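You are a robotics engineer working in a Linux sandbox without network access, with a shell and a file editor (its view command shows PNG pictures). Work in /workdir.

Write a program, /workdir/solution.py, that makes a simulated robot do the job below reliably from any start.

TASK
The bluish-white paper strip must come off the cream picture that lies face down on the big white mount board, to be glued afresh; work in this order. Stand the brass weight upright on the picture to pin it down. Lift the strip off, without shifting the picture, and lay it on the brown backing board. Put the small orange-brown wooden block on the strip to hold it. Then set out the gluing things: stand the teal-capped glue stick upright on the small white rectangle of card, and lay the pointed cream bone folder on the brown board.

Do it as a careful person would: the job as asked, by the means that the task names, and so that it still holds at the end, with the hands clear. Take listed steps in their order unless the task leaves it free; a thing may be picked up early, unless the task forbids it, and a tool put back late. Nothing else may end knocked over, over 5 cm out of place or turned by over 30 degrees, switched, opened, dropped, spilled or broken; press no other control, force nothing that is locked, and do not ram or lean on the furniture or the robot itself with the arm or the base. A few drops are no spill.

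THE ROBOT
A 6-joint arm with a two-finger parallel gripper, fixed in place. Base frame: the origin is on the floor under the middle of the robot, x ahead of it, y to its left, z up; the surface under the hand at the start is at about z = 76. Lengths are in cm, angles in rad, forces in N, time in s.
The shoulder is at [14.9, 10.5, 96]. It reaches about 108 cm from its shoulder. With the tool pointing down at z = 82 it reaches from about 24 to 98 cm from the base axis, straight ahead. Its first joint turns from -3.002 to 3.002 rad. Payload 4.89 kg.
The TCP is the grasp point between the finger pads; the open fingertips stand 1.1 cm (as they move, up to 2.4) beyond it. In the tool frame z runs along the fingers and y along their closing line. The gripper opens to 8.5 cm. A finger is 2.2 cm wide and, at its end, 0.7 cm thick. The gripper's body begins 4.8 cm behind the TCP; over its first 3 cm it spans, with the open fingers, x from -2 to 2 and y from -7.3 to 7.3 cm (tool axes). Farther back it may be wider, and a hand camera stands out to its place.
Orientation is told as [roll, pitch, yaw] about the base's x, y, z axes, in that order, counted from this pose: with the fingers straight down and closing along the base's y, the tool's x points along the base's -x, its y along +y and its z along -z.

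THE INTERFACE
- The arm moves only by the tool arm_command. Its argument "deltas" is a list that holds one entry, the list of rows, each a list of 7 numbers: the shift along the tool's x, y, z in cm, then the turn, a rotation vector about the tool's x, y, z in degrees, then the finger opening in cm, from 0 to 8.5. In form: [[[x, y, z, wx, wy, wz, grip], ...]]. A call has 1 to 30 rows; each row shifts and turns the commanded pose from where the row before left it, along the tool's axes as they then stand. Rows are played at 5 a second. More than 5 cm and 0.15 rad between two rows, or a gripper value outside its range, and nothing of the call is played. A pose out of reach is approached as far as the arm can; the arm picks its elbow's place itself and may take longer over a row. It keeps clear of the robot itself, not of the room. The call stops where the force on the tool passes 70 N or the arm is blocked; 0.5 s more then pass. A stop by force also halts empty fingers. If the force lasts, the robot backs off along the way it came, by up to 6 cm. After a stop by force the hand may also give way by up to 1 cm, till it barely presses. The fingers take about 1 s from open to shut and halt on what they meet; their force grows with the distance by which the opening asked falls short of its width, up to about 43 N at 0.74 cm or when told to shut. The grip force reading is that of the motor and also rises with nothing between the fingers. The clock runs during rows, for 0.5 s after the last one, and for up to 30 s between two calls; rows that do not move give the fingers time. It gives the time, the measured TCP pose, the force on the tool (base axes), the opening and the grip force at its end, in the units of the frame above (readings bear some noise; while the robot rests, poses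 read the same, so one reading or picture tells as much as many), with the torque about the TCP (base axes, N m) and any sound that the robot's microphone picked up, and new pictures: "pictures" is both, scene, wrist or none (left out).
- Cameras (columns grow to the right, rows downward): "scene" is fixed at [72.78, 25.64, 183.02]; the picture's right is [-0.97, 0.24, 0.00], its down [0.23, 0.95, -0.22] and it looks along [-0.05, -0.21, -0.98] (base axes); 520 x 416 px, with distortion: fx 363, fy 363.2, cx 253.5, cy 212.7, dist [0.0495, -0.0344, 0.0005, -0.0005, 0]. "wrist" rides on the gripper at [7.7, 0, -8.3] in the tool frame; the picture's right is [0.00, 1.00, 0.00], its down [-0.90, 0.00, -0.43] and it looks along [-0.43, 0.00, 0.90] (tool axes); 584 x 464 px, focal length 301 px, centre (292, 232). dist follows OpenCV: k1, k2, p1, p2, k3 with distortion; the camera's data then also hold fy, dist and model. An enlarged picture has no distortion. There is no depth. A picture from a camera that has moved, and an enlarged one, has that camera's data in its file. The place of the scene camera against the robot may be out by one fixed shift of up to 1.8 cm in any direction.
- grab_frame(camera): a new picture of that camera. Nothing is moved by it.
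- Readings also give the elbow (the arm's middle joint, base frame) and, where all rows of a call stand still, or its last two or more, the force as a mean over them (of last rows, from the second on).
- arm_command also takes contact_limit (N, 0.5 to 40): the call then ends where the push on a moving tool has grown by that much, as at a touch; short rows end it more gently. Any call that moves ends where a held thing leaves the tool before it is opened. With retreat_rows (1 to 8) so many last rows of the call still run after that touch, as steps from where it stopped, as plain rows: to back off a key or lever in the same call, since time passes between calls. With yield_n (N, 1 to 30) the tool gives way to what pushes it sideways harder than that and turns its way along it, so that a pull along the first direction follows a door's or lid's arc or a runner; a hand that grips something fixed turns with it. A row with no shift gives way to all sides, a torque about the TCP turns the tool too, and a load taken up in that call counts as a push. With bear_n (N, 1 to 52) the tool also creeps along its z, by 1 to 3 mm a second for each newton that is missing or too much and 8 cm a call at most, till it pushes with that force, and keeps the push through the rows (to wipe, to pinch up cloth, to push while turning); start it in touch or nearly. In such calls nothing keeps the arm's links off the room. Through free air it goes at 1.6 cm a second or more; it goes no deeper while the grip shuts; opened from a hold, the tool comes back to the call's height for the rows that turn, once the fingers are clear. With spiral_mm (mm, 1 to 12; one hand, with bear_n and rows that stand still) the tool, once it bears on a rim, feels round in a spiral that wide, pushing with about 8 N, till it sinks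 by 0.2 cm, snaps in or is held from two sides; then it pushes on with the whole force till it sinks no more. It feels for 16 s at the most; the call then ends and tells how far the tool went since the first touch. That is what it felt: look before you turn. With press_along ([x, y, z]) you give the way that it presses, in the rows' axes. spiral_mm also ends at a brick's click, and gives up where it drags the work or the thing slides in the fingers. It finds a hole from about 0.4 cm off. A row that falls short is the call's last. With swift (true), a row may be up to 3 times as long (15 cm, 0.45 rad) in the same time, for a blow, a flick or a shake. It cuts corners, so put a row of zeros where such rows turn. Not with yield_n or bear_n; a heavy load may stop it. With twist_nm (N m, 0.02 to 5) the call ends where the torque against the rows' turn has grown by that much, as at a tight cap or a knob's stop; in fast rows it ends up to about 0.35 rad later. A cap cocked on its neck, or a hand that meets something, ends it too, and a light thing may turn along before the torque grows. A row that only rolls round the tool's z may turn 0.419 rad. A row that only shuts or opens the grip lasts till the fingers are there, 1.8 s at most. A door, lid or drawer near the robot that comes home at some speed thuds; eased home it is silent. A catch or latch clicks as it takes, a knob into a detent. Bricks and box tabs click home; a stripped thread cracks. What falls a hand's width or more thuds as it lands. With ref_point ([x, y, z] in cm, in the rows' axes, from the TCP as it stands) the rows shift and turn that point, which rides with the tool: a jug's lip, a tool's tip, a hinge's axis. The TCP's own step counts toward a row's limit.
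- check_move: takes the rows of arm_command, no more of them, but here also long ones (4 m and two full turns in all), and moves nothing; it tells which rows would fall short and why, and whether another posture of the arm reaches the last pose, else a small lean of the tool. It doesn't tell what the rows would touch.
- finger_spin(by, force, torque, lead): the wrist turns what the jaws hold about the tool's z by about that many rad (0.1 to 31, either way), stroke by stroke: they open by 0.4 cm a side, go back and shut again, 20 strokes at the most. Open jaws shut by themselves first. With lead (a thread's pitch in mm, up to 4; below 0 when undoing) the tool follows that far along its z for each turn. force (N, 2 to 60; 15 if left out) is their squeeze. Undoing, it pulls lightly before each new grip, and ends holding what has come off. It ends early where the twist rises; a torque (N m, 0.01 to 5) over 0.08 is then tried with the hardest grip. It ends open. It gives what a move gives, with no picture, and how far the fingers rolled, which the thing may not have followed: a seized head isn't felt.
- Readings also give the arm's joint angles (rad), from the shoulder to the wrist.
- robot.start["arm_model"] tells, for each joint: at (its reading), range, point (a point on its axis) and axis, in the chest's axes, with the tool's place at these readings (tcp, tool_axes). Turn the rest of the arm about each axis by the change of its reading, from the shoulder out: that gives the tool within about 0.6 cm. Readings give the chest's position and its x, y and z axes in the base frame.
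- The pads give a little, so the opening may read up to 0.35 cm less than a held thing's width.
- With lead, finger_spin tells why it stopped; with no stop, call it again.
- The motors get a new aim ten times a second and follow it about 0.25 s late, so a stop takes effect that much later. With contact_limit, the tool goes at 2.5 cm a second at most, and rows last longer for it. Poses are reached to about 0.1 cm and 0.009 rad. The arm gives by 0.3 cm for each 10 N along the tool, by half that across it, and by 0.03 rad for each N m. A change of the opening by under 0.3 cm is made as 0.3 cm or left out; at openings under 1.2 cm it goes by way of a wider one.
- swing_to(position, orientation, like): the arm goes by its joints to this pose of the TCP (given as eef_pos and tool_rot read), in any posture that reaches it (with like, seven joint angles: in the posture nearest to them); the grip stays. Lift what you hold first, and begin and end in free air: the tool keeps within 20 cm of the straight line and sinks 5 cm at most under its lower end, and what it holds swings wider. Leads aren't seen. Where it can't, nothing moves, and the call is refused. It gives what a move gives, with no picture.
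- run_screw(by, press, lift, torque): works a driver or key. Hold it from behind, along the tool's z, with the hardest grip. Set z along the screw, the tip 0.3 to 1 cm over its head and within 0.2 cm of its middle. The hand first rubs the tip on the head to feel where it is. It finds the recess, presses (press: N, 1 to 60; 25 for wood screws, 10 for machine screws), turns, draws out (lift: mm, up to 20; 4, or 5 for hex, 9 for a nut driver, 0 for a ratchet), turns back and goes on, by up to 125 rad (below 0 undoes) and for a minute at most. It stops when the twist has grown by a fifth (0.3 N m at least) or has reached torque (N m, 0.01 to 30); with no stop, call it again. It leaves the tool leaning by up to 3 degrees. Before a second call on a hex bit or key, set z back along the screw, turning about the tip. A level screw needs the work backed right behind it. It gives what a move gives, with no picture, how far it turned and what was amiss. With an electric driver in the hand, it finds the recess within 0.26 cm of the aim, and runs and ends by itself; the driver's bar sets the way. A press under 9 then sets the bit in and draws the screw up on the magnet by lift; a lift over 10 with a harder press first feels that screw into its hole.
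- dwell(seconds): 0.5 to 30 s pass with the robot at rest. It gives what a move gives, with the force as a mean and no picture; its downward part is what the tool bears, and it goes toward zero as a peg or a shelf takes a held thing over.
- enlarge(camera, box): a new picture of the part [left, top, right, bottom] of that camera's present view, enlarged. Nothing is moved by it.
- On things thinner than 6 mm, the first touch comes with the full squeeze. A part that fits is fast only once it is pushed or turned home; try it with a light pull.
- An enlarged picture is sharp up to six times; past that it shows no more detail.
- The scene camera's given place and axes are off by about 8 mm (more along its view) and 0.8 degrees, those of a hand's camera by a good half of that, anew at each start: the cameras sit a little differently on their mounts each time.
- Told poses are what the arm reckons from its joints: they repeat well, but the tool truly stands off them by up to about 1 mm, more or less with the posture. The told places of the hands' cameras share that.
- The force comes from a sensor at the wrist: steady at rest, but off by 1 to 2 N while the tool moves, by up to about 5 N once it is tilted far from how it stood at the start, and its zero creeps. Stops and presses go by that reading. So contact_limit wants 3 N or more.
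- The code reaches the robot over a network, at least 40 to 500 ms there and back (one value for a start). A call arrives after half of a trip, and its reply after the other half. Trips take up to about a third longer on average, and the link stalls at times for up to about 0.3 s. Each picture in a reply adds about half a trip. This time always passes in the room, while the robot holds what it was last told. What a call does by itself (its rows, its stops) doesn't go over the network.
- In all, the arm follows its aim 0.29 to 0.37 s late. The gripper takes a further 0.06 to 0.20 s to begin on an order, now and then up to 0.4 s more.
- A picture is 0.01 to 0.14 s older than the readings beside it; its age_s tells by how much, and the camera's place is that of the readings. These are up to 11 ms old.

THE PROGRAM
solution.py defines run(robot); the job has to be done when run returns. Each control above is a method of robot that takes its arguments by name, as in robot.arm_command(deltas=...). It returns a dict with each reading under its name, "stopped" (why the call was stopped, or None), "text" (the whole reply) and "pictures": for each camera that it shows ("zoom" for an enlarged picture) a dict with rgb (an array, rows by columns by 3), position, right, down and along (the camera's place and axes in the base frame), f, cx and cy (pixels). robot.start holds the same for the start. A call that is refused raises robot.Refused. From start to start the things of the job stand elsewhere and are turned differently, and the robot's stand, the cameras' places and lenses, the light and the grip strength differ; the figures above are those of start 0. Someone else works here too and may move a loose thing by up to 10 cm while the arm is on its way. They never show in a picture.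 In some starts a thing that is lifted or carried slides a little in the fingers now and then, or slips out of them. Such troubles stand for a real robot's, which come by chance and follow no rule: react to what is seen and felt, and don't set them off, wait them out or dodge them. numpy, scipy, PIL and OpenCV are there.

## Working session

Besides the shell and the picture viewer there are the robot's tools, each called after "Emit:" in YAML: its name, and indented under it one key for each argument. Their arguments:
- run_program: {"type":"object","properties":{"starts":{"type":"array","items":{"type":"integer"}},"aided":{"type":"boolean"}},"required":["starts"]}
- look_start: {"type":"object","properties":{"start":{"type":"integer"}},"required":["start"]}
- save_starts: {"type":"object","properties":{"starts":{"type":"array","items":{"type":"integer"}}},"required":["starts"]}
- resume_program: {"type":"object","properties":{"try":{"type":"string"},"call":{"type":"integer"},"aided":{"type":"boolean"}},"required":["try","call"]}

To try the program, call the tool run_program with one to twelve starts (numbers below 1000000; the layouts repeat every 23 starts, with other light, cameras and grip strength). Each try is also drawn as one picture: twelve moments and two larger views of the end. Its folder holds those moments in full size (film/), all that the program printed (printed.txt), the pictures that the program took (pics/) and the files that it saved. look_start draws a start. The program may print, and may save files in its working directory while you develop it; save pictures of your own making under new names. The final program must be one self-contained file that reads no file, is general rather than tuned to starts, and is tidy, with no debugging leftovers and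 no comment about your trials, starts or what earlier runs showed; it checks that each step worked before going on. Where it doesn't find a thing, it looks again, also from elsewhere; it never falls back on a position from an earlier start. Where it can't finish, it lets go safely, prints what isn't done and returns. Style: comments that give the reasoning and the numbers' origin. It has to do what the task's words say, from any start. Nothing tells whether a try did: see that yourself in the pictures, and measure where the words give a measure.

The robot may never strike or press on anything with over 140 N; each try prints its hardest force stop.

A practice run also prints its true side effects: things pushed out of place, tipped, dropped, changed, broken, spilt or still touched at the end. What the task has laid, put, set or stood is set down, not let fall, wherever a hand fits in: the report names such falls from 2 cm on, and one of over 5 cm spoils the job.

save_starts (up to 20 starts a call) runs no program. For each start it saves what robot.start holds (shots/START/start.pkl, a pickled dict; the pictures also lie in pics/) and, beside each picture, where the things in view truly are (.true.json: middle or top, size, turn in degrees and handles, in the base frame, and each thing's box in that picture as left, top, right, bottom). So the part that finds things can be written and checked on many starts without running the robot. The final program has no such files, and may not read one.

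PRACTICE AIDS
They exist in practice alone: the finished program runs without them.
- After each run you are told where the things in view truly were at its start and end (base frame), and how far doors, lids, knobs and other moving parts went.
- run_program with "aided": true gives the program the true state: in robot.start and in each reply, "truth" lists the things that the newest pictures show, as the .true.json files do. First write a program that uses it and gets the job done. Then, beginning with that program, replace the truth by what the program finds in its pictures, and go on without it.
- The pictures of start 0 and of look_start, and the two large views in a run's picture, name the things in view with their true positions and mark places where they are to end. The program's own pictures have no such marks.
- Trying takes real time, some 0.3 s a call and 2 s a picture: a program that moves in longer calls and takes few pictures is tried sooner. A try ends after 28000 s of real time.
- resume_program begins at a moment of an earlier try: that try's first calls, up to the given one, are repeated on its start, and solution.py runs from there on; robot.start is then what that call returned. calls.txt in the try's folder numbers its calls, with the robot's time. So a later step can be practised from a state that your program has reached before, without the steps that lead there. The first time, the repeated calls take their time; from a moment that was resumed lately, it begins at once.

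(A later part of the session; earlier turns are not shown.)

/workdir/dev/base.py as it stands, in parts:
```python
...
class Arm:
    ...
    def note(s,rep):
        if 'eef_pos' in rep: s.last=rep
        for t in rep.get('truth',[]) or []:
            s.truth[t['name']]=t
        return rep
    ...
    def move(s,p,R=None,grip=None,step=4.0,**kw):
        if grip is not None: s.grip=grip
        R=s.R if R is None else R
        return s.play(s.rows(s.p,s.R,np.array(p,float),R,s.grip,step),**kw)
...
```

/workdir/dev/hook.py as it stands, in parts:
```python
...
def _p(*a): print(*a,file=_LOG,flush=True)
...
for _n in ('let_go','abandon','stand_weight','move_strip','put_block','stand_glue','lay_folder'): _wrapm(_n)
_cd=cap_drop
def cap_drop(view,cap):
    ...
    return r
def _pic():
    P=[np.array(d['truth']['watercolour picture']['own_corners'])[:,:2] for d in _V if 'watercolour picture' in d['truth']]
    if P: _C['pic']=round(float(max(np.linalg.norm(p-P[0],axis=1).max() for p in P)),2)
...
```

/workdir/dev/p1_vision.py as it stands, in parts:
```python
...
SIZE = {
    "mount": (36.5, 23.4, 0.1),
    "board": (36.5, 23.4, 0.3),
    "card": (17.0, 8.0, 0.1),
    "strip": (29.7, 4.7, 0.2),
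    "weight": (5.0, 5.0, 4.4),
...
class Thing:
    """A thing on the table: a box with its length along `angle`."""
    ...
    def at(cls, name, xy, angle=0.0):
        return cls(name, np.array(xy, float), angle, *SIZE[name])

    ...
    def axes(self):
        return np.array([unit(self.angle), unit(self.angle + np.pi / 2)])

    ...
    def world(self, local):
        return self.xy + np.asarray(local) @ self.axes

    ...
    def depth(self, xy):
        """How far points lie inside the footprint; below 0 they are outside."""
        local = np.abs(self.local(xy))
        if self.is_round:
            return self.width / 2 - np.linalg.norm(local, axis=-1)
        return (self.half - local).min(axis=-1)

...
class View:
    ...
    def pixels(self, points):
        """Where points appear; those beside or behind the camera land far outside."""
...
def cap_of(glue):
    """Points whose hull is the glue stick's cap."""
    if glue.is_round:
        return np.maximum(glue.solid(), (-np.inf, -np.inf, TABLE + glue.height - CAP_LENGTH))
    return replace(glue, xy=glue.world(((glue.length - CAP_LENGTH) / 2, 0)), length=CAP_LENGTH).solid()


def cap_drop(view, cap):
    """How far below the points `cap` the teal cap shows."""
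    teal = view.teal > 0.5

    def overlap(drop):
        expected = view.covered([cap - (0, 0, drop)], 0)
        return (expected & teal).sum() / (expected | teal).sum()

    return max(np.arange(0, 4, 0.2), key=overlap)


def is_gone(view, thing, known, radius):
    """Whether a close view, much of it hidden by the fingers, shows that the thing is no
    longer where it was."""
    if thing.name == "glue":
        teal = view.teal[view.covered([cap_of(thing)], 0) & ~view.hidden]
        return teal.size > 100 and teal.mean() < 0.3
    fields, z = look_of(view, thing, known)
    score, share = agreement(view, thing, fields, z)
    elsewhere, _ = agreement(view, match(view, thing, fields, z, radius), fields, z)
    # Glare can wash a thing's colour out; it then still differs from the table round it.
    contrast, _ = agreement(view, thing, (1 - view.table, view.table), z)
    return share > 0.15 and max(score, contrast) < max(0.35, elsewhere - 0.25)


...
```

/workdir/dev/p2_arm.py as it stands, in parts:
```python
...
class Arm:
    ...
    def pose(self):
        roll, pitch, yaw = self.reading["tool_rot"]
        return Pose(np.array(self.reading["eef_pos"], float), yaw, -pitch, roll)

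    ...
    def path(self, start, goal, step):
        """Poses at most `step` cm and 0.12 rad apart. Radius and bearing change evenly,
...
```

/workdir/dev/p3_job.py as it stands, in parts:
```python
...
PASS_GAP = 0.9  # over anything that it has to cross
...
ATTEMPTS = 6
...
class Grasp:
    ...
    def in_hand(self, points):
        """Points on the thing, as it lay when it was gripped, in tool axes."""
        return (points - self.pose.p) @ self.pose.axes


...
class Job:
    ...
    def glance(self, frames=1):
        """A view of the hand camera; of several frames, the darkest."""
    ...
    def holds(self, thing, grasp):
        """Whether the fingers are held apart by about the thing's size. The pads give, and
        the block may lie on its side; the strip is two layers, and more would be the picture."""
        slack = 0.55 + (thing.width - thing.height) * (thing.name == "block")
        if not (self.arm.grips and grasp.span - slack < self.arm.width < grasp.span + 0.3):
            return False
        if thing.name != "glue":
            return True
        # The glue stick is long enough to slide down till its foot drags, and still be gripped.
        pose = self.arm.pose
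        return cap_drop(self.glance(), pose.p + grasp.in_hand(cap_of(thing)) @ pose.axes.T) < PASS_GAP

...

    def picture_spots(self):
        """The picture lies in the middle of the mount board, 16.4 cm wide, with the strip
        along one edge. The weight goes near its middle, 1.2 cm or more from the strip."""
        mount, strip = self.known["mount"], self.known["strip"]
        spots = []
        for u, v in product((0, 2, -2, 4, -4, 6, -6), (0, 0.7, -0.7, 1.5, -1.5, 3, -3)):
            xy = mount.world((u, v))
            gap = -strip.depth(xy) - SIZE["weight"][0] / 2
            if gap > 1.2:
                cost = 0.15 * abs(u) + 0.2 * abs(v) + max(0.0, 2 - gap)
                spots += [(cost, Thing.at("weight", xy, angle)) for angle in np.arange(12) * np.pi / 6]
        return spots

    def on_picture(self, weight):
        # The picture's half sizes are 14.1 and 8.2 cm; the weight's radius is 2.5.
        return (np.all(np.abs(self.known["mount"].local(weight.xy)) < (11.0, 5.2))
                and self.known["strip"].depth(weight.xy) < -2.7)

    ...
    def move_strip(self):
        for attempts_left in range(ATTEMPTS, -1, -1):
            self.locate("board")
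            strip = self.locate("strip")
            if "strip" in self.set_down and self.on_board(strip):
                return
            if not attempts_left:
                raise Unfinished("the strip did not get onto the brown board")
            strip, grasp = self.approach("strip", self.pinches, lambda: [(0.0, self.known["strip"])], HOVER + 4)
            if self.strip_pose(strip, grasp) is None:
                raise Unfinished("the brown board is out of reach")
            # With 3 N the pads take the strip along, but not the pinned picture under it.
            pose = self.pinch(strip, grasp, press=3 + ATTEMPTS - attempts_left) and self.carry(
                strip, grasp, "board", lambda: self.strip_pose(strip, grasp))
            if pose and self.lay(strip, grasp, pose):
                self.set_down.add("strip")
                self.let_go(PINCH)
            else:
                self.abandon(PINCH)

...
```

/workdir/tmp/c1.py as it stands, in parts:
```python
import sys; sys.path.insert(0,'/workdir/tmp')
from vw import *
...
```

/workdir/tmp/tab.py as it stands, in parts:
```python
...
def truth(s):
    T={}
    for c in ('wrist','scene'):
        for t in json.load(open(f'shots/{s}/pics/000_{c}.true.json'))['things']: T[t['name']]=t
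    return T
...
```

View /workdir/start0/pics/000_scene.png

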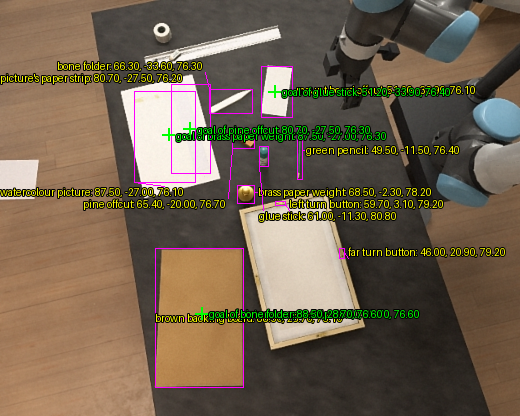

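```bash
cd /workdir && cat > dev/e15.py <<'EOF'
def st(a):
    s=a.truth["picture's paper strip"]; b=a.truth['pine offcut']
    return s['centre'],s['own_corners'],s['top_z'],'blk',b['centre']
def run(robot):
    a=Arm(robot); a.grip=0; a.note(robot.grab_frame(camera='scene')); print(*st(a))
    a.note(robot.dwell(seconds=4)); a.note(robot.grab_frame(camera='scene')); print(*st(a))
    for i in range(7):
        r=a.move(a.p-(0,0,0.15),step=0.1,contact_limit=3,pictures='wrist'); print(r['eef_pos'][2],r['ft_force'],*st(a))
        if r['stopped']: break
EOF
cat dev/base.py dev/e15.py > solution.py
```

```text
(no output)
```

Emit:
resume_program:
  try: "029_start19"
  call: 70
  aided: true

```text
start 19: the program ran to its end; ended at 173 s after 10 calls; force stops 0; side effects: pine offcut is still touched; picture: runs/030_start19/film.png
truly, at the start (base frame, cm): brass paper weight middle [75.9, 47.6, 78.2], turned 179.0 degrees; watercolour picture middle [39.2, 42.1, 76.1], its own corners [[23.2, 45.7, 76.2], [44.0, 26.5, 76.2], [55.1, 38.5, 76.2], [34.4, 57.7, 76.2]], 100% lying open; picture's paper strip middle [43.7, 47.2, 76.2], its own corners [[30.9, 55.1, 76.3], [53.5, 35.8, 76.3], [56.5, 39.3, 76.2], [33.9, 58.7, 76.2]], 100% lying open; brown backing board middle [76.7, 5.5, 76.1], turned 138.0 degrees; pine offcut middle [63.3, 38.7, 76.7], turned -41.0 degrees; glue stick middle [70.5, 36.1, 80.8], turned -138.0 degrees; mount board offcut middle [57.1, 65.8, 76.1], turned -111.0 degrees; bone folder middle [66.3, 50.5, 76.3], turned 45.0 degrees; near turn button middle [86.5, 18.2, 79.2], turned to 0.0 degrees (shut 0.0, open 90.0)
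truly, at the end (base frame, cm): brass paper weight middle [38.9, 41.3, 78.2], turned 149.0 degrees; watercolour picture middle [39.2, 42.1, 76.1], its own corners [[23.2, 45.7, 76.2], [44.0, 26.5, 76.2], [55.1, 38.5, 76.2], [34.4, 57.7, 76.2]], 100% lying open; picture's paper strip middle [77.8, 7.8, 76.5], its own corners [[65.5, 15.8, 76.4], [87.6, -3.1, 76.4], [90.4, 0.5, 76.3], [68.7, 19.2, 76.3]], 100% lying open; brown backing board middle [76.7, 5.5, 76.1], turned 138.0 degrees; pine offcut middle [73.0, 11.8, 77.0], turned -40.0 degrees; glue stick middle [70.5, 36.1, 80.8], turned -138.0 degrees; mount board offcut middle [57.1, 65.8, 76.1], turned -111.0 degrees; bone folder middle [66.3, 50.5, 76.3], turned 45.0 degrees; near turn button middle [86.5, 18.2, 79.2], turned to 0.0 degrees (shut 0.0, open 90.0); filler sheet middle [94.5, 27.9, 78.5], its own corners [[76.8, 32.1, 78.5], [98.7, 10.2, 78.5], [112.1, 23.6, 78.5], [90.2, 45.5, 78.5]], 100% lying open; white window mat middle [94.5, 27.9, 78.4], turned -45.0 degrees; pine picture frame middle [94.5, 27.9, 77.5], turned -45.0 degrees; left turn button middle [80.2, 40.4, 79.2], turned to 0.0 degrees (shut 0.0, open 90.0); right turn button middle [108.8, 15.3, 79.2], turned to 0.0 degrees (shut 0.0, open 90.0); far turn button middle [102.4, 37.5, 79.2], turned to 0.0 degrees (shut 0.0, open 90.0); white mount board middle [39.5, 42.0, 76.1], turned -43.0 degrees
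truly, parts that move: near turn button turns from 0 (shut) to 90 (open) degrees: 0 at the start, 0 to 0 on the way, 0 at the end; left turn button turns from 0 (shut) to 90 (open) degrees: 0 at the start, 0 to 0 on the way, 0 at the end; far turn button turns from 0 (shut) to 90 (open) degrees: 0 at the start, 0 to 0 on the way, 0 at the end; right turn button turns from 0 (shut) to 90 (open) degrees: 0 at the start, 0 to 0 on the way, 0 at the end
[77.8, 7.8, 76.5] [[65.5, 15.8, 76.4], [87.6, -3.1, 76.4], [90.4, 0.5, 76.3], [68.7, 19.2, 76.3]] 77.5 blk [73.0, 11.8, 78.0]
[77.8, 7.8, 76.5] [[65.5, 15.8, 76.4], [87.6, -3.1, 76.4], [90.4, 0.5, 76.3], [68.7, 19.2, 76.3]] 77.5 blk [73.0, 11.8, 78.0]
79.69 [0.0, -0.1, -0.1] [77.8, 7.8, 76.5] [[65.5, 15.8, 76.4], [87.6, -3.1, 76.4], [90.4, 0.5, 76.3], [68.7, 19.2, 76.3]] 77.5 blk [73.0, 11.8, 77.8]
79.57 [-0.1, 0.1, 0.1] [77.8, 7.8, 76.5] [[65.5, 15.8, 76.4], [87.6, -3.1, 76.4], [90.4, 0.5, 76.3], [68.7, 19.2, 76.3]] 77.5 blk [73.0, 11.8, 77.7]
79.4 [0.0, 0.2, -0.2] [77.8, 7.8, 76.5] [[65.5, 15.8, 76.4], [87.6, -3.1, 76.4], [90.4, 0.5, 76.3], [68.7, 19.2, 76.3]] 77.5 blk [73.0, 11.8, 77.5]
79.28 [-0.2, 0.4, 0.3] [77.8, 7.8, 76.5] [[65.5, 15.8, 76.4], [87.6, -3.1, 76.4], [90.4, 0.5, 76.3], [68.7, 19.2, 76.3]] 77.5 blk [73.0, 11.8, 77.4]
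79.09 [-0.5, 0.5, -0.1] [77.8, 7.8, 76.5] [[65.5, 15.8, 76.4], [87.6, -3.1, 76.4], [90.4, 0.5, 76.3], [68.7, 19.2, 76.3]] 77.5 blk [73.0, 11.8, 77.2]
78.99 [-0.2, 0.5, 0.1] [77.8, 7.8, 76.5] [[65.5, 15.8, 76.4], [87.6, -3.1, 76.4], [90.4, 0.5, 76.3], [68.7, 19.2, 76.3]] 77.5 blk [73.0, 11.8, 77.1]
78.92 [0.1, -0.1, 0.0] [77.8, 7.8, 76.5] [[65.5, 15.8, 76.4], [87.6, -3.1, 76.4], [90.4, 0.5, 76.3], [68.7, 19.2, 76.3]] 77.5 blk [73.0, 11.8, 77.0]
```

```bash
cd /workdir && for r in runs/02[0369]_*; do [ -f $r/log.txt ] || continue; a=$(awk '/^put_block/{f=1} f' $r/log.txt | grep -c 'T strip'); w=$(awk '/^pinch/{f=1} /^carry/{if(f)exit} f' $r/log.txt | grep '   #' | tail -1 | sed 's/.* w /w /'); s=$(awk '/^pinch/{f=1} /^carry/{if(f)exit} f' $r/log.txt | grep 'T strip' | tail -1 | sed 's/.*top/top/');  l=$(awk '/^lay  /{f=1} /^put_block/{if(f)exit} f' $r/log.txt | grep 'T strip' | tail -1 | sed 's/.*top/top/'); echo "${r#runs/} $a $w $s | $l"; done | column -c 200
```

```text
bash: column: command not found
```

```bash
cd /workdir && for r in runs/02[0369]_*; do [ -f $r/log.txt ] || continue; a=$(awk '/^put_block/{f=1} f' $r/log.txt | grep -c 'T strip'); w=$(awk '/^pinch/{f=1} /^carry/{if(f)exit} f' $r/log.txt | grep '   #' | tail -1 | sed 's/.* w /w /'); s=$(awk '/^pinch/{f=1} /^carry/{if(f)exit} f' $r/log.txt | grep 'T strip' | tail -1 | sed 's/.*top/top/');  l=$(awk '/^lay  /{f=1} /^put_block/{if(f)exit} f' $r/log.txt | grep 'T strip' | tail -1 | sed 's/.*top/top/'); echo ${r#runs/} $a $w $s "|" $l; done | paste - -
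```

```text
020_start1 2 w 0.15 gf 15.7 top 77.8 0.97 | top 77.9 1.0	020_start3 0 w 0.15 gf 17.0 top 77.8 0.97 | top 78.0 1.0
020_start5 1 w 0.15 gf 23.5 top 77.8 0.96 | top 77.9 1.0	020_start6 0 w 0.15 gf 18.8 top 77.8 0.96 | top 77.9 1.0
020_start7 0 w 8.51 gf 0.0 |	020_start8 0 w 0.17 gf 15.9 top 77.8 0.96 | top 77.9 1.0
023_start3 0 w 0.15 gf 18.4 top 77.8 0.96 | top 77.7 1.0	023_start39 0 w 0.16 gf 9.6 top 77.8 0.97 | top 77.9 1.0
023_start48 0 w 0.17 gf 8.8 top 77.8 0.96 | top 77.7 1.0	023_start61 0 w 0.16 gf 17.1 top 77.8 0.96 | top 77.8 1.0
023_start66 0 |	023_start67 0 w 0.15 gf 24.5 top 77.8 0.96 | top 77.9 1.0
023_start7 0 w 0.15 gf 39.8 top 77.8 0.96 | top 77.8 1.0	023_start9 0 |
026_start10 0 w 0.15 gf 10.6 top 77.8 0.97 | top 77.7 1.0	026_start11 0 w 0.15 gf 10.5 top 77.9 0.94 | top 77.8 1.0
026_start12 0 w 0.14 gf 18.4 top 77.8 0.96 | top 77.9 1.0	026_start13 0 w 0.17 gf 7.8 top 77.8 0.96 | top 77.6 1.0
026_start14 0 w 0.15 gf 6.3 top 77.8 0.96 | top 77.9 1.0	026_start15 0 w 0.16 gf 14.5 top 77.8 0.96 | top 77.9 1.0
026_start66 0 w 0.16 gf 6.9 top 77.8 0.96 | top 77.5 1.0	026_start9 3 w 0.15 gf 7.0 top 77.9 0.96 | top 77.3 1.0
029_start0 0 w 0.17 gf 17.0 top 77.0 1.0 | top 77.1 1.0	029_start13 0 w 0.17 gf 10.8 top 77.8 0.97 | top 77.8 1.0
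029_start14 0 w 0.15 gf 12.9 top 77.8 0.96 | top 77.7 1.0	029_start17 0 w 0.16 gf 27.0 top 77.8 0.96 | top 77.2 1.0
029_start18 0 w 0.17 gf 25.8 top 77.8 0.96 | top 77.6 1.0	029_start19 5 w 0.2 gf 1.1 top 77.8 0.97 | top 77.5 1.0
029_start22 0 w 0.15 gf 13.7 top 77.8 0.96 | top 77.8 1.0	029_start4 0 w 0.15 gf 16.7 top 77.8 0.97 | top 78.1 1.0
029_start5 0 w 0.15 gf 38.5 top 77.8 0.97 | top 78.1 1.0	
```

```bash
cd /workdir && cat > tmp/ed.py <<'EOF'
V='/workdir/dev/p1_vision.py'; A='/workdir/dev/p2_arm.py'; J='/workdir/dev/p3_job.py'; H='/workdir/dev/hook.py'
def sub(path, old, new):
    s=open(path).read(); assert s.count(old)==1, (s.count(old), old)
    open(path,'w').write(s.replace(old,new))
def between(path, first, after, new):
    s=open(path).read(); a=s.index(first); b=s.index(after,a)
    open(path,'w').write(s[:a]+new+s[b:])
EOF
python3 - <<'EOF'
import sys; sys.path.insert(0,'/workdir/tmp')
from ed import *
between(V,'def cap_drop(','def is_gone(','''def cap_has_sunk(view, cap):
    """Whether the teal cap reaches 0.7 cm lower than the points `cap`. Its lower edge is
    the sharp one, and the hand camera shows that edge uppermost."""
    _, _, blobs, _ = cv2.connectedComponentsWithStats((view.teal > 0.5).astype(np.uint8))
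    tops = blobs[1:, cv2.CC_STAT_TOP][blobs[1:, cv2.CC_STAT_AREA] > 500]  # not the label's letters
    return bool(np.any(tops < view.pixels(cap - (0, 0, 0.7))[:, 1].min()))


''')
sub(J,'''        if thing.name != "glue":
            return True
''','''        if not (thing.name == "glue" and thing.is_round):
            return True
''')
sub(J,'return cap_drop(self.glance(), pose.p + grasp.in_hand(cap_of(thing)) @ pose.axes.T) < PASS_GAP','return not cap_has_sunk(self.glance(), pose.p + grasp.in_hand(cap_of(thing)) @ pose.axes.T)')
between(J,'    def picture_spots(','    def on_picture(','''    def picture_spots(self):
        """The picture lies in the middle of the mount board, 16.4 cm wide, with the strip
        along one edge. The weight goes 1.2 cm or more from the strip, and some 7 cm along
        from where that is pinched: abreast of the pinch it would be a mere pivot."""
        mount, strip = self.known["mount"], self.known["strip"]
        spots = []
        for u, v in product((7, -7, 8.5, -8.5, 5, -5, 2, -2), (0, 0.7, -0.7, 1.5, -1.5, 3, -3)):
            xy = mount.world((u, v))
            gap = -strip.depth(xy) - SIZE["weight"][0] / 2
            if gap > 1.2:
                cost = 0.5 * abs(abs(u) - 7) + 0.2 * abs(v) + max(0.0, 2 - gap)
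                spots += [(cost, Thing.at("weight", xy, angle)) for angle in np.arange(12) * np.pi / 6]
        return spots

''')
sub(J,'# With 3 N the pads','# With 4 N the pads')
sub(J,'press=3 + ATTEMPTS','press=4 + ATTEMPTS')
between(H,'_cd=cap_drop','def _pic','''_cd=cap_has_sunk
def cap_has_sunk(view,cap):
    r=_cd(view,cap)
    if r: _p('  view',len(_V)-1,'cap has sunk'); _E.append('v%d sunk'%(len(_V)-1))
    else: _V[-1]['picture']=None
    return r
''')
EOF
./build.sh
```

```text
(no output)
```

Emit:
run_program:
  starts: [0,5,18,19,11,9,43,44]
  aided: true

```text
start 0: the program ran to its end; ended at 271 s after 148 calls; force stops 0; side effects: none; picture: runs/031_start0/film.png
truly, at the start (base frame, cm): brass paper weight middle [68.5, -2.3, 78.2], turned 161.0 degrees; watercolour picture middle [87.5, -27.0, 76.1], its own corners [[96.3, -40.8, 76.2], [95.2, -12.6, 76.2], [78.8, -13.2, 76.2], [79.9, -41.5, 76.2]], 100% lying open; picture's paper strip middle [80.7, -27.5, 76.2], its own corners [[84.2, -42.1, 76.3], [81.9, -12.5, 76.3], [77.2, -12.8, 76.2], [79.5, -42.5, 76.2]], 100% lying open; brown backing board middle [88.5, 28.7, 76.1], turned -102.0 degrees; pine offcut middle [65.4, -20.0, 76.7], turned -49.0 degrees; glue stick middle [61.0, -11.3, 80.8], turned 128.0 degrees; mount board offcut middle [51.2, -33.9, 76.1], turned -21.0 degrees; bone folder middle [66.3, -33.6, 76.3], turned -163.0 degrees; green pencil middle [49.5, -11.5, 76.4], turned 74.0 degrees; left turn button middle [59.7, 3.1, 79.2], turned to 0.0 degrees (shut 0.0, open 90.0); far turn button middle [46.0, 20.9, 79.2], turned to 0.0 degrees (shut 0.0, open 90.0)
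truly, at the end (base frame, cm): brass paper weight middle [87.0, -20.0, 78.2], turned -137.0 degrees; watercolour picture middle [87.8, -27.1, 76.1], its own corners [[97.1, -40.5, 76.2], [94.8, -12.3, 76.2], [78.5, -13.6, 76.2], [80.7, -41.8, 76.2]], 100% lying open; picture's paper strip middle [90.3, 25.9, 76.4], its own corners [[89.2, 12.0, 76.4], [95.9, 38.7, 76.4], [91.4, 39.8, 76.3], [84.6, 13.1, 76.3]], 100% lying open; brown backing board middle [88.5, 28.7, 76.1], turned -102.0 degrees; pine offcut middle [89.0, 21.2, 77.0], turned 76.0 degrees; glue stick middle [51.2, -34.0, 81.0], turned 98.0 degrees; mount board offcut middle [51.2, -33.9, 76.1], turned -21.0 degrees; bone folder middle [81.1, 30.3, 76.6], turned -103.0 degrees; green pencil middle [49.5, -11.5, 76.4], turned 74.0 degrees; aluminium ruler middle [67.8, -53.3, 76.4], turned 92.0 degrees; eraser middle [80.7, -52.5, 76.9], turned 33.0 degrees; left turn button middle [59.7, 3.1, 79.2], turned to 0.0 degrees (shut 0.0, open 90.0); white mount board middle [87.4, -26.8, 76.1], turned 92.0 degrees
truly, parts that move: left turn button turns from 0 (shut) to 90 (open) degrees: 0 at the start, 0 to 0 on the way, 0 at the end; far turn button turns from 0 (shut) to 90 (open) degrees: 0 at the start, 0 to 0 on the way, 0 at the end; near turn button turns from 0 (shut) to 90 (open) degrees: 0 at the start, 0 to 0 on the way, 0 at the end; right turn button turns from 0 (shut) to 90 (open) degrees: 0 at the start, 0 to 0 on the way, 0 at the end
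{'weight': 'PC', 'h': [1.6, 3.0, 1.6, 1.6, 1.6], 'strip': 'PCL', 'block': 'PC', 'glue': 'PC', 'folder': 'PC', 'pic': 0.85} []

start 5: the program ran to its end; ended at 421 s after 210 calls; force stops 0; side effects: none; picture: runs/031_start5/film.png
truly, at the start (base frame, cm): brass paper weight middle [63.4, -3.5, 78.2], turned 99.0 degrees; watercolour picture middle [87.5, -22.0, 76.1], its own corners [[96.3, -35.8, 76.2], [95.2, -7.6, 76.2], [78.8, -8.2, 76.2], [79.9, -36.5, 76.2]], 100% lying open; picture's paper strip middle [80.7, -22.5, 76.2], its own corners [[84.2, -37.1, 76.3], [81.9, -7.5, 76.3], [77.2, -7.8, 76.2], [79.5, -37.5, 76.2]], 100% lying open; brown backing board middle [91.9, 24.2, 76.1], turned -112.0 degrees; pine offcut middle [59.2, -12.7, 76.7], turned 177.0 degrees; glue stick middle [60.8, -21.4, 80.8], turned -75.0 degrees; mount board offcut middle [55.3, -31.5, 76.1], turned 131.0 degrees; bone folder middle [71.9, -34.3, 76.3], turned 86.0 degrees
truly, at the end (base frame, cm): brass paper weight middle [87.0, -14.7, 78.2], turned 99.0 degrees; watercolour picture middle [87.5, -22.0, 76.1], its own corners [[96.3, -35.9, 76.2], [95.2, -7.6, 76.2], [78.8, -8.2, 76.2], [79.9, -36.5, 76.2]], 100% lying open; picture's paper strip middle [92.0, 23.3, 76.4], its own corners [[88.9, 9.5, 76.4], [99.1, 35.5, 76.4], [94.8, 37.1, 76.3], [84.6, 11.2, 76.3]], 100% lying open; brown backing board middle [91.9, 24.2, 76.1], turned -112.0 degrees; pine offcut middle [94.6, 29.6, 77.0], turned -111.0 degrees; glue stick middle [55.7, -31.6, 81.0], turned -75.0 degrees; mount board offcut middle [55.3, -31.5, 76.1], turned 131.0 degrees; bone folder middle [84.8, 26.8, 76.6], turned -112.0 degrees; aluminium ruler middle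 [67.8, -48.3, 76.4], turned 92.0 degrees; green pencil middle [49.5, -6.5, 76.4], turned 74.0 degrees; eraser middle [80.7, -47.5, 76.9], turned 33.0 degrees; white mount board middle [87.4, -21.8, 76.1], turned 92.0 degrees; second length of tape middle [80.9, -55.4, 77.5], its own corners [[81.9, -54.0, 76.1], [80.5, -57.2, 76.1], [80.5, -56.8, 79.0], [81.9, -54.1, 79.0]], 19% lying open; third length of tape middle [83.6, -54.2, 77.5], its own corners [[85.1, -55.1, 76.1], [82.0, -54.0, 76.1], [81.9, -54.1, 79.0], [85.0, -55.0, 79.0]], 18% lying open; opened tape roll middle [82.9, -56.4, 77.5], turned 90.0 degrees; first length of tape middle [82.3, -58.3, 77.6], its own corners [[80.5, -57.3, 76.1], [84.4, -58.3, 76.4], [84.6, -58.4, 79.0], [80.5, -56.9, 79.0]], 18% lying open
truly, parts that move: left turn button turns from 0 (shut) to 90 (open) degrees: 0 at the start, 0 to 0 on the way, 0 at the end; near turn button turns from 0 (shut) to 90 (open) degrees: 0 at the start, 0 to 0 on the way, 0 at the end; far turn button turns from 0 (shut) to 90 (open) degrees: 0 at the start, 0 to 0 on the way, 0 at the end; right turn button turns from 0 (shut) to 90 (open) degrees: 0 at the start, 0 to 0 on the way, 0 at the end
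{'weight': 'PC', 'h': [1.6, 3.1, 2.7, 1.6, 1.6, 1.6, 1.6, 1.6], 'strip': 'PCL', 'block': 'PC', 'glue': 'PC', 'folder': 'PcPcPcPC', 'pic': 0.1} ['#135 stopped in row 21: the held thing left the to', '#156 stopped in row 8: the held thing left the too', '#176 stopped in row 17: the held thing left the to']

start 18: the program ran to its end; ended at 310 s after 160 calls; force stops 0; side effects: none; picture: runs/031_start18/film.png
truly, at the start (base frame, cm): brass paper weight middle [78.9, 0.9, 78.2], turned -112.0 degrees; watercolour picture middle [87.5, -22.0, 76.1], its own corners [[96.3, -35.8, 76.2], [95.2, -7.6, 76.2], [78.8, -8.2, 76.2], [79.9, -36.5, 76.2]], 100% lying open; picture's paper strip middle [80.7, -22.5, 76.2], its own corners [[84.2, -37.1, 76.3], [81.9, -7.5, 76.3], [77.2, -7.8, 76.2], [79.5, -37.5, 76.2]], 100% lying open; brown backing board middle [89.2, 28.4, 76.1], turned 74.0 degrees; pine offcut middle [69.2, -10.9, 76.7], turned 135.0 degrees; glue stick middle [69.1, -18.6, 80.8], turned -164.0 degrees; mount board offcut middle [47.0, -23.1, 76.1], turned 104.0 degrees; bone folder middle [67.4, -24.0, 76.3], turned 5.0 degrees; green pencil middle [49.5, -6.5, 76.4], turned 74.0 degrees; left turn button middle [59.7, 8.1, 79.2], turned to 0.0 degrees (shut 0.0, open 90.0); far turn button middle [46.0, 25.9, 79.2], turned to 0.0 degrees (shut 0.0, open 90.0); filler sheet middle [58.5, 27.1, 78.5], its own corners [[68.0, 11.6, 78.5], [68.0, 42.6, 78.5], [49.0, 42.6, 78.5], [49.0, 11.6, 78.5]], 100% lying open; white window mat middle [58.5, 27.1, 78.4], turned 90.0 degrees; pine picture frame middle [58.5, 27.1, 77.5], turned 90.0 degrees
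truly, at the end (base frame, cm): brass paper weight middle [87.2, -14.7, 78.2], turned -113.0 degrees; watercolour picture middle [87.5, -22.0, 76.1], its own corners [[96.3, -35.8, 76.2], [95.2, -7.6, 76.2], [78.8, -8.2, 76.2], [79.9, -36.5, 76.2]], 100% lying open; picture's paper strip middle [90.4, 27.5, 76.4], its own corners [[89.7, 13.1, 76.4], [95.0, 41.3, 76.4], [90.4, 41.9, 76.3], [85.2, 14.2, 76.3]], 100% lying open; brown backing board middle [89.2, 28.4, 76.1], turned 74.0 degrees; pine offcut middle [88.8, 20.2, 77.0], turned -105.0 degrees; glue stick middle [47.2, -23.1, 81.0], turned -164.0 degrees; mount board offcut middle [47.0, -23.1, 76.1], turned 104.0 degrees; bone folder middle [81.8, 30.3, 76.6], turned 74.0 degrees; green pencil middle [49.5, -6.5, 76.4], turned 74.0 degrees; left turn button middle [59.7, 8.1, 79.2], turned to 0.0 degrees (shut 0.0, open 90.0); aluminium ruler middle [67.8, -48.3, 76.4], turned 92.0 degrees
truly, parts that move: left turn button turns from 0 (shut) to 90 (open) degrees: 0 at the start, 0 to 0 on the way, 0 at the end; far turn button turns from 0 (shut) to 90 (open) degrees: 0 at the start, 0 to 0 on the way, 0 at the end; near turn button turns from 0 (shut) to 90 (open) degrees: 0 at the start, 0 to 0 on the way, 0 at the end; right turn button turns from 0 (shut) to 90 (open) degrees: 0 at the start, 0 to 0 on the way, 0 at the end
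{'weight': 'PC', 'h': [1.6, 2.0, 1.6, 1.6, 1.6, 1.6], 'strip': 'PCL', 'block': 'PC', 'glue': 'PC', 'folder': 'PcPC', 'pic': 0.0} ['#129 stopped in row 30: the held thing left the to']

start 19: the program ran to its end; ended at 305 s after 164 calls; force stops 0; side effects: none; picture: runs/031_start19/film.png
truly, at the start (base frame, cm): brass paper weight middle [75.9, 47.6, 78.2], turned 179.0 degrees; watercolour picture middle [39.2, 42.1, 76.1], its own corners [[23.2, 45.7, 76.2], [44.0, 26.5, 76.2], [55.1, 38.5, 76.2], [34.4, 57.7, 76.2]], 100% lying open; picture's paper strip middle [43.7, 47.2, 76.2], its own corners [[30.9, 55.1, 76.3], [53.5, 35.8, 76.3], [56.5, 39.3, 76.2], [33.9, 58.7, 76.2]], 100% lying open; brown backing board middle [76.7, 5.5, 76.1], turned 138.0 degrees; pine offcut middle [63.3, 38.7, 76.7], turned -41.0 degrees; glue stick middle [70.5, 36.1, 80.8], turned -138.0 degrees; mount board offcut middle [57.1, 65.8, 76.1], turned -111.0 degrees; bone folder middle [66.3, 50.5, 76.3], turned 45.0 degrees; near turn button middle [86.5, 18.2, 79.2], turned to 0.0 degrees (shut 0.0, open 90.0)
truly, at the end (base frame, cm): brass paper weight middle [44.6, 37.2, 78.2], turned 125.0 degrees; watercolour picture middle [39.2, 42.1, 76.1], its own corners [[23.2, 45.7, 76.2], [44.0, 26.5, 76.2], [55.1, 38.5, 76.2], [34.4, 57.7, 76.2]], 100% lying open; picture's paper strip middle [77.3, 7.8, 76.4], its own corners [[64.9, 14.4, 76.4], [86.7, -2.5, 76.4], [89.6, 1.1, 76.3], [67.8, 18.1, 76.3]], 100% lying open; brown backing board middle [76.7, 5.5, 76.1], turned 138.0 degrees; pine offcut middle [72.8, 11.6, 77.0], turned -41.0 degrees; glue stick middle [57.2, 65.9, 81.0], turned -108.0 degrees; mount board offcut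 middle [57.1, 65.8, 76.1], turned -111.0 degrees; bone folder middle [71.8, -0.3, 76.6], turned -42.0 degrees; green pencil middle [77.1, 58.0, 76.4], turned -61.0 degrees; aluminium ruler middle [34.5, 74.6, 76.4], turned -43.0 degrees; white mount board middle [39.5, 42.0, 76.1], turned -43.0 degrees; eraser middle [26.0, 65.0, 76.9], turned -102.0 degrees; left turn button middle [80.2, 40.4, 79.2], turned to 0.0 degrees (shut 0.0, open 90.0); second length of tape middle [20.3, 70.4, 77.5], its own corners [[20.6, 68.7, 76.1], [19.3, 72.0, 76.1], [19.6, 71.7, 79.0], [20.5, 68.8, 79.0]], 19% lying open; third length of tape middle [19.2, 67.6, 77.5], its own corners [[17.6, 67.2, 76.1], [20.5, 68.6, 76.1], [20.5, 68.7, 79.0], [17.6, 67.2, 79.0]], 18% lying open
truly, parts that move: near turn button turns from 0 (shut) to 90 (open) degrees: 0 at the start, 0 to 0 on the way, 0 at the end; left turn button turns from 0 (shut) to 90 (open) degrees: 0 at the start, 0 to 0 on the way, 0 at the end; far turn button turns from 0 (shut) to 90 (open) degrees: 0 at the start, 0 to 0 on the way, 0 at the end; right turn button turns from 0 (shut) to 90 (open) degrees: 0 at the start, 0 to 0 on the way, 0 at the end
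{'weight': 'pPC', 'h': [2.3, 1.6, 1.6, 1.6, 2.7], 'strip': 'PCL', 'block': 'PC', 'glue': 'PC', 'folder': 'PC', 'pic': 0.0} ['v6 gone weight']

start 11: the program ran to its end; ended at 323 s after 156 calls; force stops 0; side effects: none; picture: runs/031_start11/film.png
truly, at the start (base frame, cm): brass paper weight middle [59.5, -11.0, 78.2], turned -7.0 degrees; watercolour picture middle [87.5, -27.1, 76.1], its own corners [[96.3, -40.9, 76.2], [95.2, -12.6, 76.2], [78.8, -13.2, 76.2], [79.9, -41.5, 76.2]], 100% lying open; picture's paper strip middle [80.7, -27.5, 76.2], its own corners [[84.2, -42.1, 76.3], [81.9, -12.5, 76.3], [77.2, -12.9, 76.2], [79.5, -42.5, 76.2]], 100% lying open; brown backing board middle [90.1, 21.7, 76.1], turned 82.0 degrees; pine offcut middle [67.0, -16.2, 76.7], turned -92.0 degrees; glue stick middle [74.3, -1.3, 80.8], turned -120.0 degrees; mount board offcut middle [57.7, -38.9, 76.1], turned 159.0 degrees; bone folder middle [71.2, -29.2, 76.3], turned -100.0 degrees; green pencil middle [49.5, -11.5, 76.4], turned 74.0 degrees; left turn button middle [59.7, 3.1, 79.2], turned to 0.0 degrees (shut 0.0, open 90.0)
truly, at the end (base frame, cm): brass paper weight middle [87.1, -19.8, 78.2], turned -7.0 degrees; watercolour picture middle [87.5, -27.1, 76.1], its own corners [[96.3, -40.9, 76.2], [95.2, -12.6, 76.2], [78.8, -13.2, 76.2], [79.9, -41.5, 76.2]], 100% lying open; picture's paper strip middle [92.2, 21.1, 76.4], its own corners [[92.5, 6.4, 76.4], [97.0, 35.0, 76.4], [92.4, 35.8, 76.3], [87.9, 6.9, 76.3]], 100% lying open; brown backing board middle [90.1, 21.7, 76.1], turned 82.0 degrees; pine offcut middle [91.2, 14.7, 77.0], turned 82.0 degrees; glue stick middle [57.7, -38.9, 81.0], turned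 -150.0 degrees; mount board offcut middle [57.7, -38.9, 76.1], turned 159.0 degrees; bone folder middle [82.5, 22.7, 76.6], turned 82.0 degrees; aluminium ruler middle [67.8, -53.3, 76.4], turned 92.0 degrees; eraser middle [80.7, -52.6, 76.9], turned 33.0 degrees; green pencil middle [49.5, -11.5, 76.4], turned 74.0 degrees; second length of tape middle [80.8, -60.4, 77.5], its own corners [[81.9, -59.0, 76.1], [80.5, -62.3, 76.1], [80.5, -61.9, 79.0], [81.8, -59.1, 79.0]], 19% lying open; third length of tape middle [83.6, -59.2, 77.5], its own corners [[85.1, -60.1, 76.1], [82.0, -59.0, 76.1], [81.9, -59.1, 79.0], [85.0, -60.0, 79.0]], 18% lying open; white mount board middle [87.4, -26.8, 76.1], turned 92.0 degrees; opened tape roll middle [82.9, -61.4, 77.5], turned 90.0 degrees
truly, parts that move: left turn button turns from 0 (shut) to 90 (open) degrees: 0 at the start, 0 to 0 on the way, 0 at the end; far turn button turns from 0 (shut) to 90 (open) degrees: 0 at the start, 0 to 0 on the way, 0 at the end; near turn button turns from 0 (shut) to 90 (open) degrees: 0 at the start, 0 to 0 on the way, 0 at the end; right turn button turns from 0 (shut) to 90 (open) degrees: 0 at the start, 0 to 0 on the way, 0 at the end
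{'weight': 'PC', 'h': [2.3, 3.1, 1.6, 1.6, 1.6], 'strip': 'PCL', 'block': 'PC', 'glue': 'PC', 'folder': 'PC', 'pic': 0.0} []

start 9: the program ran to its end; ended at 343 s after 180 calls; force stops 0; side effects: none; picture: runs/031_start9/film.png
truly, at the start (base frame, cm): brass paper weight middle [87.1, 1.6, 78.2], turned 154.0 degrees; watercolour picture middle [92.5, -22.1, 76.1], its own corners [[101.3, -35.9, 76.2], [100.2, -7.6, 76.2], [83.8, -8.2, 76.2], [84.9, -36.5, 76.2]], 100% lying open; picture's paper strip middle [85.7, -22.5, 76.2], its own corners [[89.2, -37.1, 76.3], [86.9, -7.5, 76.3], [82.2, -7.9, 76.2], [84.5, -37.5, 76.2]], 100% lying open; brown backing board middle [99.1, 35.2, 76.1], turned -79.0 degrees; pine offcut middle [62.5, -35.0, 76.7], turned 136.0 degrees; glue stick middle [79.5, 14.4, 80.8], turned 171.0 degrees; mount board offcut middle [52.0, -22.2, 76.1], turned -93.0 degrees; bone folder middle [70.9, -15.0, 76.3], turned 35.0 degrees; green pencil middle [54.5, -6.5, 76.4], turned 74.0 degrees; aluminium ruler middle [72.8, -48.3, 76.4], turned 92.0 degrees
truly, at the end (base frame, cm): brass paper weight middle [92.2, -14.9, 78.2], turned 153.0 degrees; watercolour picture middle [92.5, -22.1, 76.1], its own corners [[101.3, -35.9, 76.2], [100.2, -7.6, 76.2], [83.8, -8.2, 76.2], [84.9, -36.5, 76.2]], 100% lying open; picture's paper strip middle [98.0, 34.5, 76.6], its own corners [[102.8, 20.6, 76.4], [98.2, 49.2, 76.3], [93.6, 48.6, 76.5], [98.2, 19.7, 76.3]], 100% lying open; brown backing board middle [99.1, 35.2, 76.1], turned -79.0 degrees; pine offcut middle [99.3, 27.7, 77.0], turned -127.0 degrees; glue stick middle [52.2, -22.2, 81.0], turned 140.0 degrees; mount board offcut middle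 [52.0, -22.2, 76.1], turned -92.0 degrees; bone folder middle [92.5, 27.6, 76.6], turned 101.0 degrees; green pencil middle [54.5, -6.5, 76.4], turned 74.0 degrees; left turn button middle [64.7, 8.1, 79.2], turned to 0.0 degrees (shut 0.0, open 90.0); aluminium ruler middle [72.8, -48.3, 76.4], turned 92.0 degrees
truly, parts that move: left turn button turns from 0 (shut) to 90 (open) degrees: 0 at the start, 0 to 0 on the way, 0 at the end; near turn button turns from 0 (shut) to 90 (open) degrees: 0 at the start, 0 to 0 on the way, 0 at the end; far turn button turns from 0 (shut) to 90 (open) degrees: 0 at the start, 0 to 0 on the way, 0 at the end; right turn button turns from 0 (shut) to 90 (open) degrees: 0 at the start, 0 to 0 on the way, 0 at the end
{'weight': 'PC', 'h': [1.6, 4.0, 1.6, 1.6, 1.6], 'strip': 'PCL', 'block': 'PC', 'glue': 'PC', 'folder': 'PC', 'pic': 0.0} []

start 43: the program ran to its end; ended at 356 s after 193 calls; force stops 0; side effects: none; picture: runs/031_start43/film.png
truly, at the start (base frame, cm): brass paper weight middle [70.7, -12.7, 78.2], turned 112.0 degrees; watercolour picture middle [87.5, -27.1, 76.1], its own corners [[96.3, -40.9, 76.2], [95.2, -12.6, 76.2], [78.8, -13.2, 76.2], [79.9, -41.5, 76.2]], 100% lying open; picture's paper strip middle [80.7, -27.5, 76.2], its own corners [[84.2, -42.1, 76.3], [81.9, -12.5, 76.3], [77.2, -12.9, 76.2], [79.5, -42.5, 76.2]], 100% lying open; brown backing board middle [89.5, 17.4, 76.1], turned 78.0 degrees; pine offcut middle [59.9, -16.2, 76.7], turned -4.0 degrees; glue stick middle [57.0, -5.0, 80.8], turned 5.0 degrees; mount board offcut middle [52.8, -37.6, 76.1], turned 112.0 degrees; bone folder middle [70.0, -25.0, 76.3], turned -83.0 degrees; green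 pencil middle [49.5, -11.5, 76.4], turned 74.0 degrees; aluminium ruler middle [67.8, -53.3, 76.4], turned 92.0 degrees; left turn button middle [59.7, 3.1, 79.2], turned to 0.0 degrees (shut 0.0, open 90.0)
truly, at the end (base frame, cm): brass paper weight middle [87.2, -20.0, 78.2], turned 51.0 degrees; watercolour picture middle [87.5, -27.1, 76.1], its own corners [[96.3, -40.9, 76.2], [95.2, -12.6, 76.2], [78.8, -13.2, 76.2], [79.9, -41.5, 76.2]], 100% lying open; picture's paper strip middle [90.8, 16.2, 76.4], its own corners [[90.0, 2.2, 76.4], [96.1, 29.2, 76.4], [91.6, 30.2, 76.3], [85.5, 3.3, 76.3]], 100% lying open; brown backing board middle [89.5, 17.4, 76.1], turned 78.0 degrees; pine offcut middle [89.5, 10.1, 77.0], turned 77.0 degrees; glue stick middle [52.9, -37.6, 81.0], turned -39.0 degrees; mount board offcut middle [52.8, -37.6, 76.1], turned 112.0 degrees; bone folder middle [82.1, 18.7, 76.6], turned 78.0 degrees; aluminium ruler middle [67.8, -53.3, 76.4], turned 92.0 degrees; green pencil middle [49.5, -11.5, 76.4], turned 74.0 degrees; eraser middle [80.7, -52.6, 76.9], turned 33.0 degrees; second length of tape middle [80.8, -60.4, 77.5], its own corners [[81.9, -59.0, 76.1], [80.5, -62.3, 76.1], [80.5, -61.9, 79.0], [81.8, -59.1, 79.0]], 19% lying open; white mount board middle [87.4, -26.8, 76.1], turned 92.0 degrees; third length of tape middle [83.6, -59.2, 77.5], its own corners [[85.1, -60.1, 76.1], [82.0, -59.0, 76.1], [81.9, -59.1, 79.0], [85.0, -60.0, 79.0]], 18% lying open; opened tape roll middle [82.9, -61.4, 77.5], turned 90.0 degrees
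truly, parts that move: left turn button turns from 0 (shut) to 90 (open) degrees: 0 at the start, 0 to 0 on the way, 0 at the end; near turn button turns from 0 (shut) to 90 (open) degrees: 0 at the start, 0 to 0 on the way, 0 at the end; far turn button turns from 0 (shut) to 90 (open) degrees: 0 at the start, 0 to 0 on the way, 0 at the end; right turn button turns from 0 (shut) to 90 (open) degrees: 0 at the start, 0 to 0 on the way, 0 at the end
{'weight': 'PC', 'h': [1.6, 1.6, 1.6, 1.6, 1.6, 4.3, 1.7], 'strip': 'PCL', 'block': 'PC', 'glue': 'PcPC', 'folder': 'PCPC', 'pic': 0.0} ['v30 sunk', '#160 stopped in row 5: the held thing left the too']

start 44: the program ran to its end; ended at 275 s after 141 calls; force stops 0; side effects: none; picture: runs/031_start44/film.png
truly, at the start (base frame, cm): brass paper weight middle [63.1, -2.6, 78.2], turned 67.0 degrees; watercolour picture middle [87.5, -22.1, 76.1], its own corners [[96.3, -35.9, 76.2], [95.2, -7.6, 76.2], [78.8, -8.2, 76.2], [79.9, -36.5, 76.2]], 100% lying open; picture's paper strip middle [80.7, -22.5, 76.2], its own corners [[84.2, -37.1, 76.3], [81.9, -7.5, 76.3], [77.2, -7.9, 76.2], [79.5, -37.5, 76.2]], 100% lying open; brown backing board middle [90.0, 22.6, 76.1], turned -74.0 degrees; pine offcut middle [69.0, -16.3, 76.7], turned 5.0 degrees; glue stick middle [65.4, -22.2, 80.8], turned 71.0 degrees; mount board offcut middle [49.5, -26.3, 76.1], turned -166.0 degrees; bone folder middle [62.2, -34.5, 76.3], turned -112.0 degrees; far turn button middle [46.1, 25.9, 79.2], turned to 0.0 degrees (shut 0.0, open 90.0); filler sheet middle [58.5, 27.1, 78.5], its own corners [[68.0, 11.6, 78.5], [68.0, 42.6, 78.5], [49.0, 42.6, 78.5], [49.0, 11.6, 78.5]], 100% lying open;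 white window mat middle [58.5, 27.1, 78.4], turned 90.0 degrees; pine picture frame middle [58.5, 27.1, 77.5], turned 90.0 degrees; right turn button middle [57.3, 46.1, 79.2], turned to 0.0 degrees (shut 0.0, open 90.0); near turn button middle [70.9, 28.3, 79.2], turned to 0.0 degrees (shut 0.0, open 90.0); left turn button middle [59.7, 8.1, 79.2], turned to 0.0 degrees (shut 0.0, open 90.0); green pencil middle [49.5, -6.5, 76.4], turned 74.0 degrees
truly, at the end (base frame, cm): brass paper weight middle [87.1, -14.6, 78.2], turned 65.0 degrees; watercolour picture middle [87.5, -22.1, 76.1], its own corners [[96.2, -35.9, 76.2], [95.2, -7.6, 76.2], [78.8, -8.2, 76.2], [79.8, -36.5, 76.2]], 100% lying open; picture's paper strip middle [92.2, 23.0, 76.5], its own corners [[98.5, 9.8, 76.4], [90.9, 37.6, 76.4], [86.4, 36.5, 76.3], [94.1, 8.4, 76.3]], 100% lying open; brown backing board middle [90.0, 22.6, 76.1], turned -74.0 degrees; pine offcut middle [94.1, 16.8, 77.0], turned -74.0 degrees; glue stick middle [49.7, -26.3, 81.0], turned 71.0 degrees; mount board offcut middle [49.5, -26.3, 76.1], turned -166.0 degrees; bone folder middle [82.7, 20.4, 76.6], turned -74.0 degrees; green pencil middle [49.5, -6.5, 76.4], turned 74.0 degrees; aluminium ruler middle [67.8, -48.3, 76.4], turned 92.0 degrees; left turn button middle [59.7, 8.1, 79.2], turned to 0.0 degrees (shut 0.0, open 90.0); eraser middle [80.7, -47.6, 76.9], turned 33.0 degrees
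truly, parts that move: far turn button turns from 0 (shut) to 90 (open) degrees: 0 at the start, 0 to 0 on the way, 0 at the end; right turn button turns from 0 (shut) to 90 (open) degrees: 0 at the start, 0 to 0 on the way, 0 at the end; near turn button turns from 0 (shut) to 90 (open) degrees: 0 at the start, 0 to 0 on the way, 0 at the end; left turn button turns from 0 (shut) to 90 (open) degrees: 0 at the start, 0 to 0 on the way, 0 at the end
{'weight': 'PC', 'h': [1.9, 3.1, 1.6, 1.6, 1.6], 'strip': 'PCL', 'block': 'PC', 'glue': 'PC', 'folder': 'PC', 'pic': 0.1} []
```

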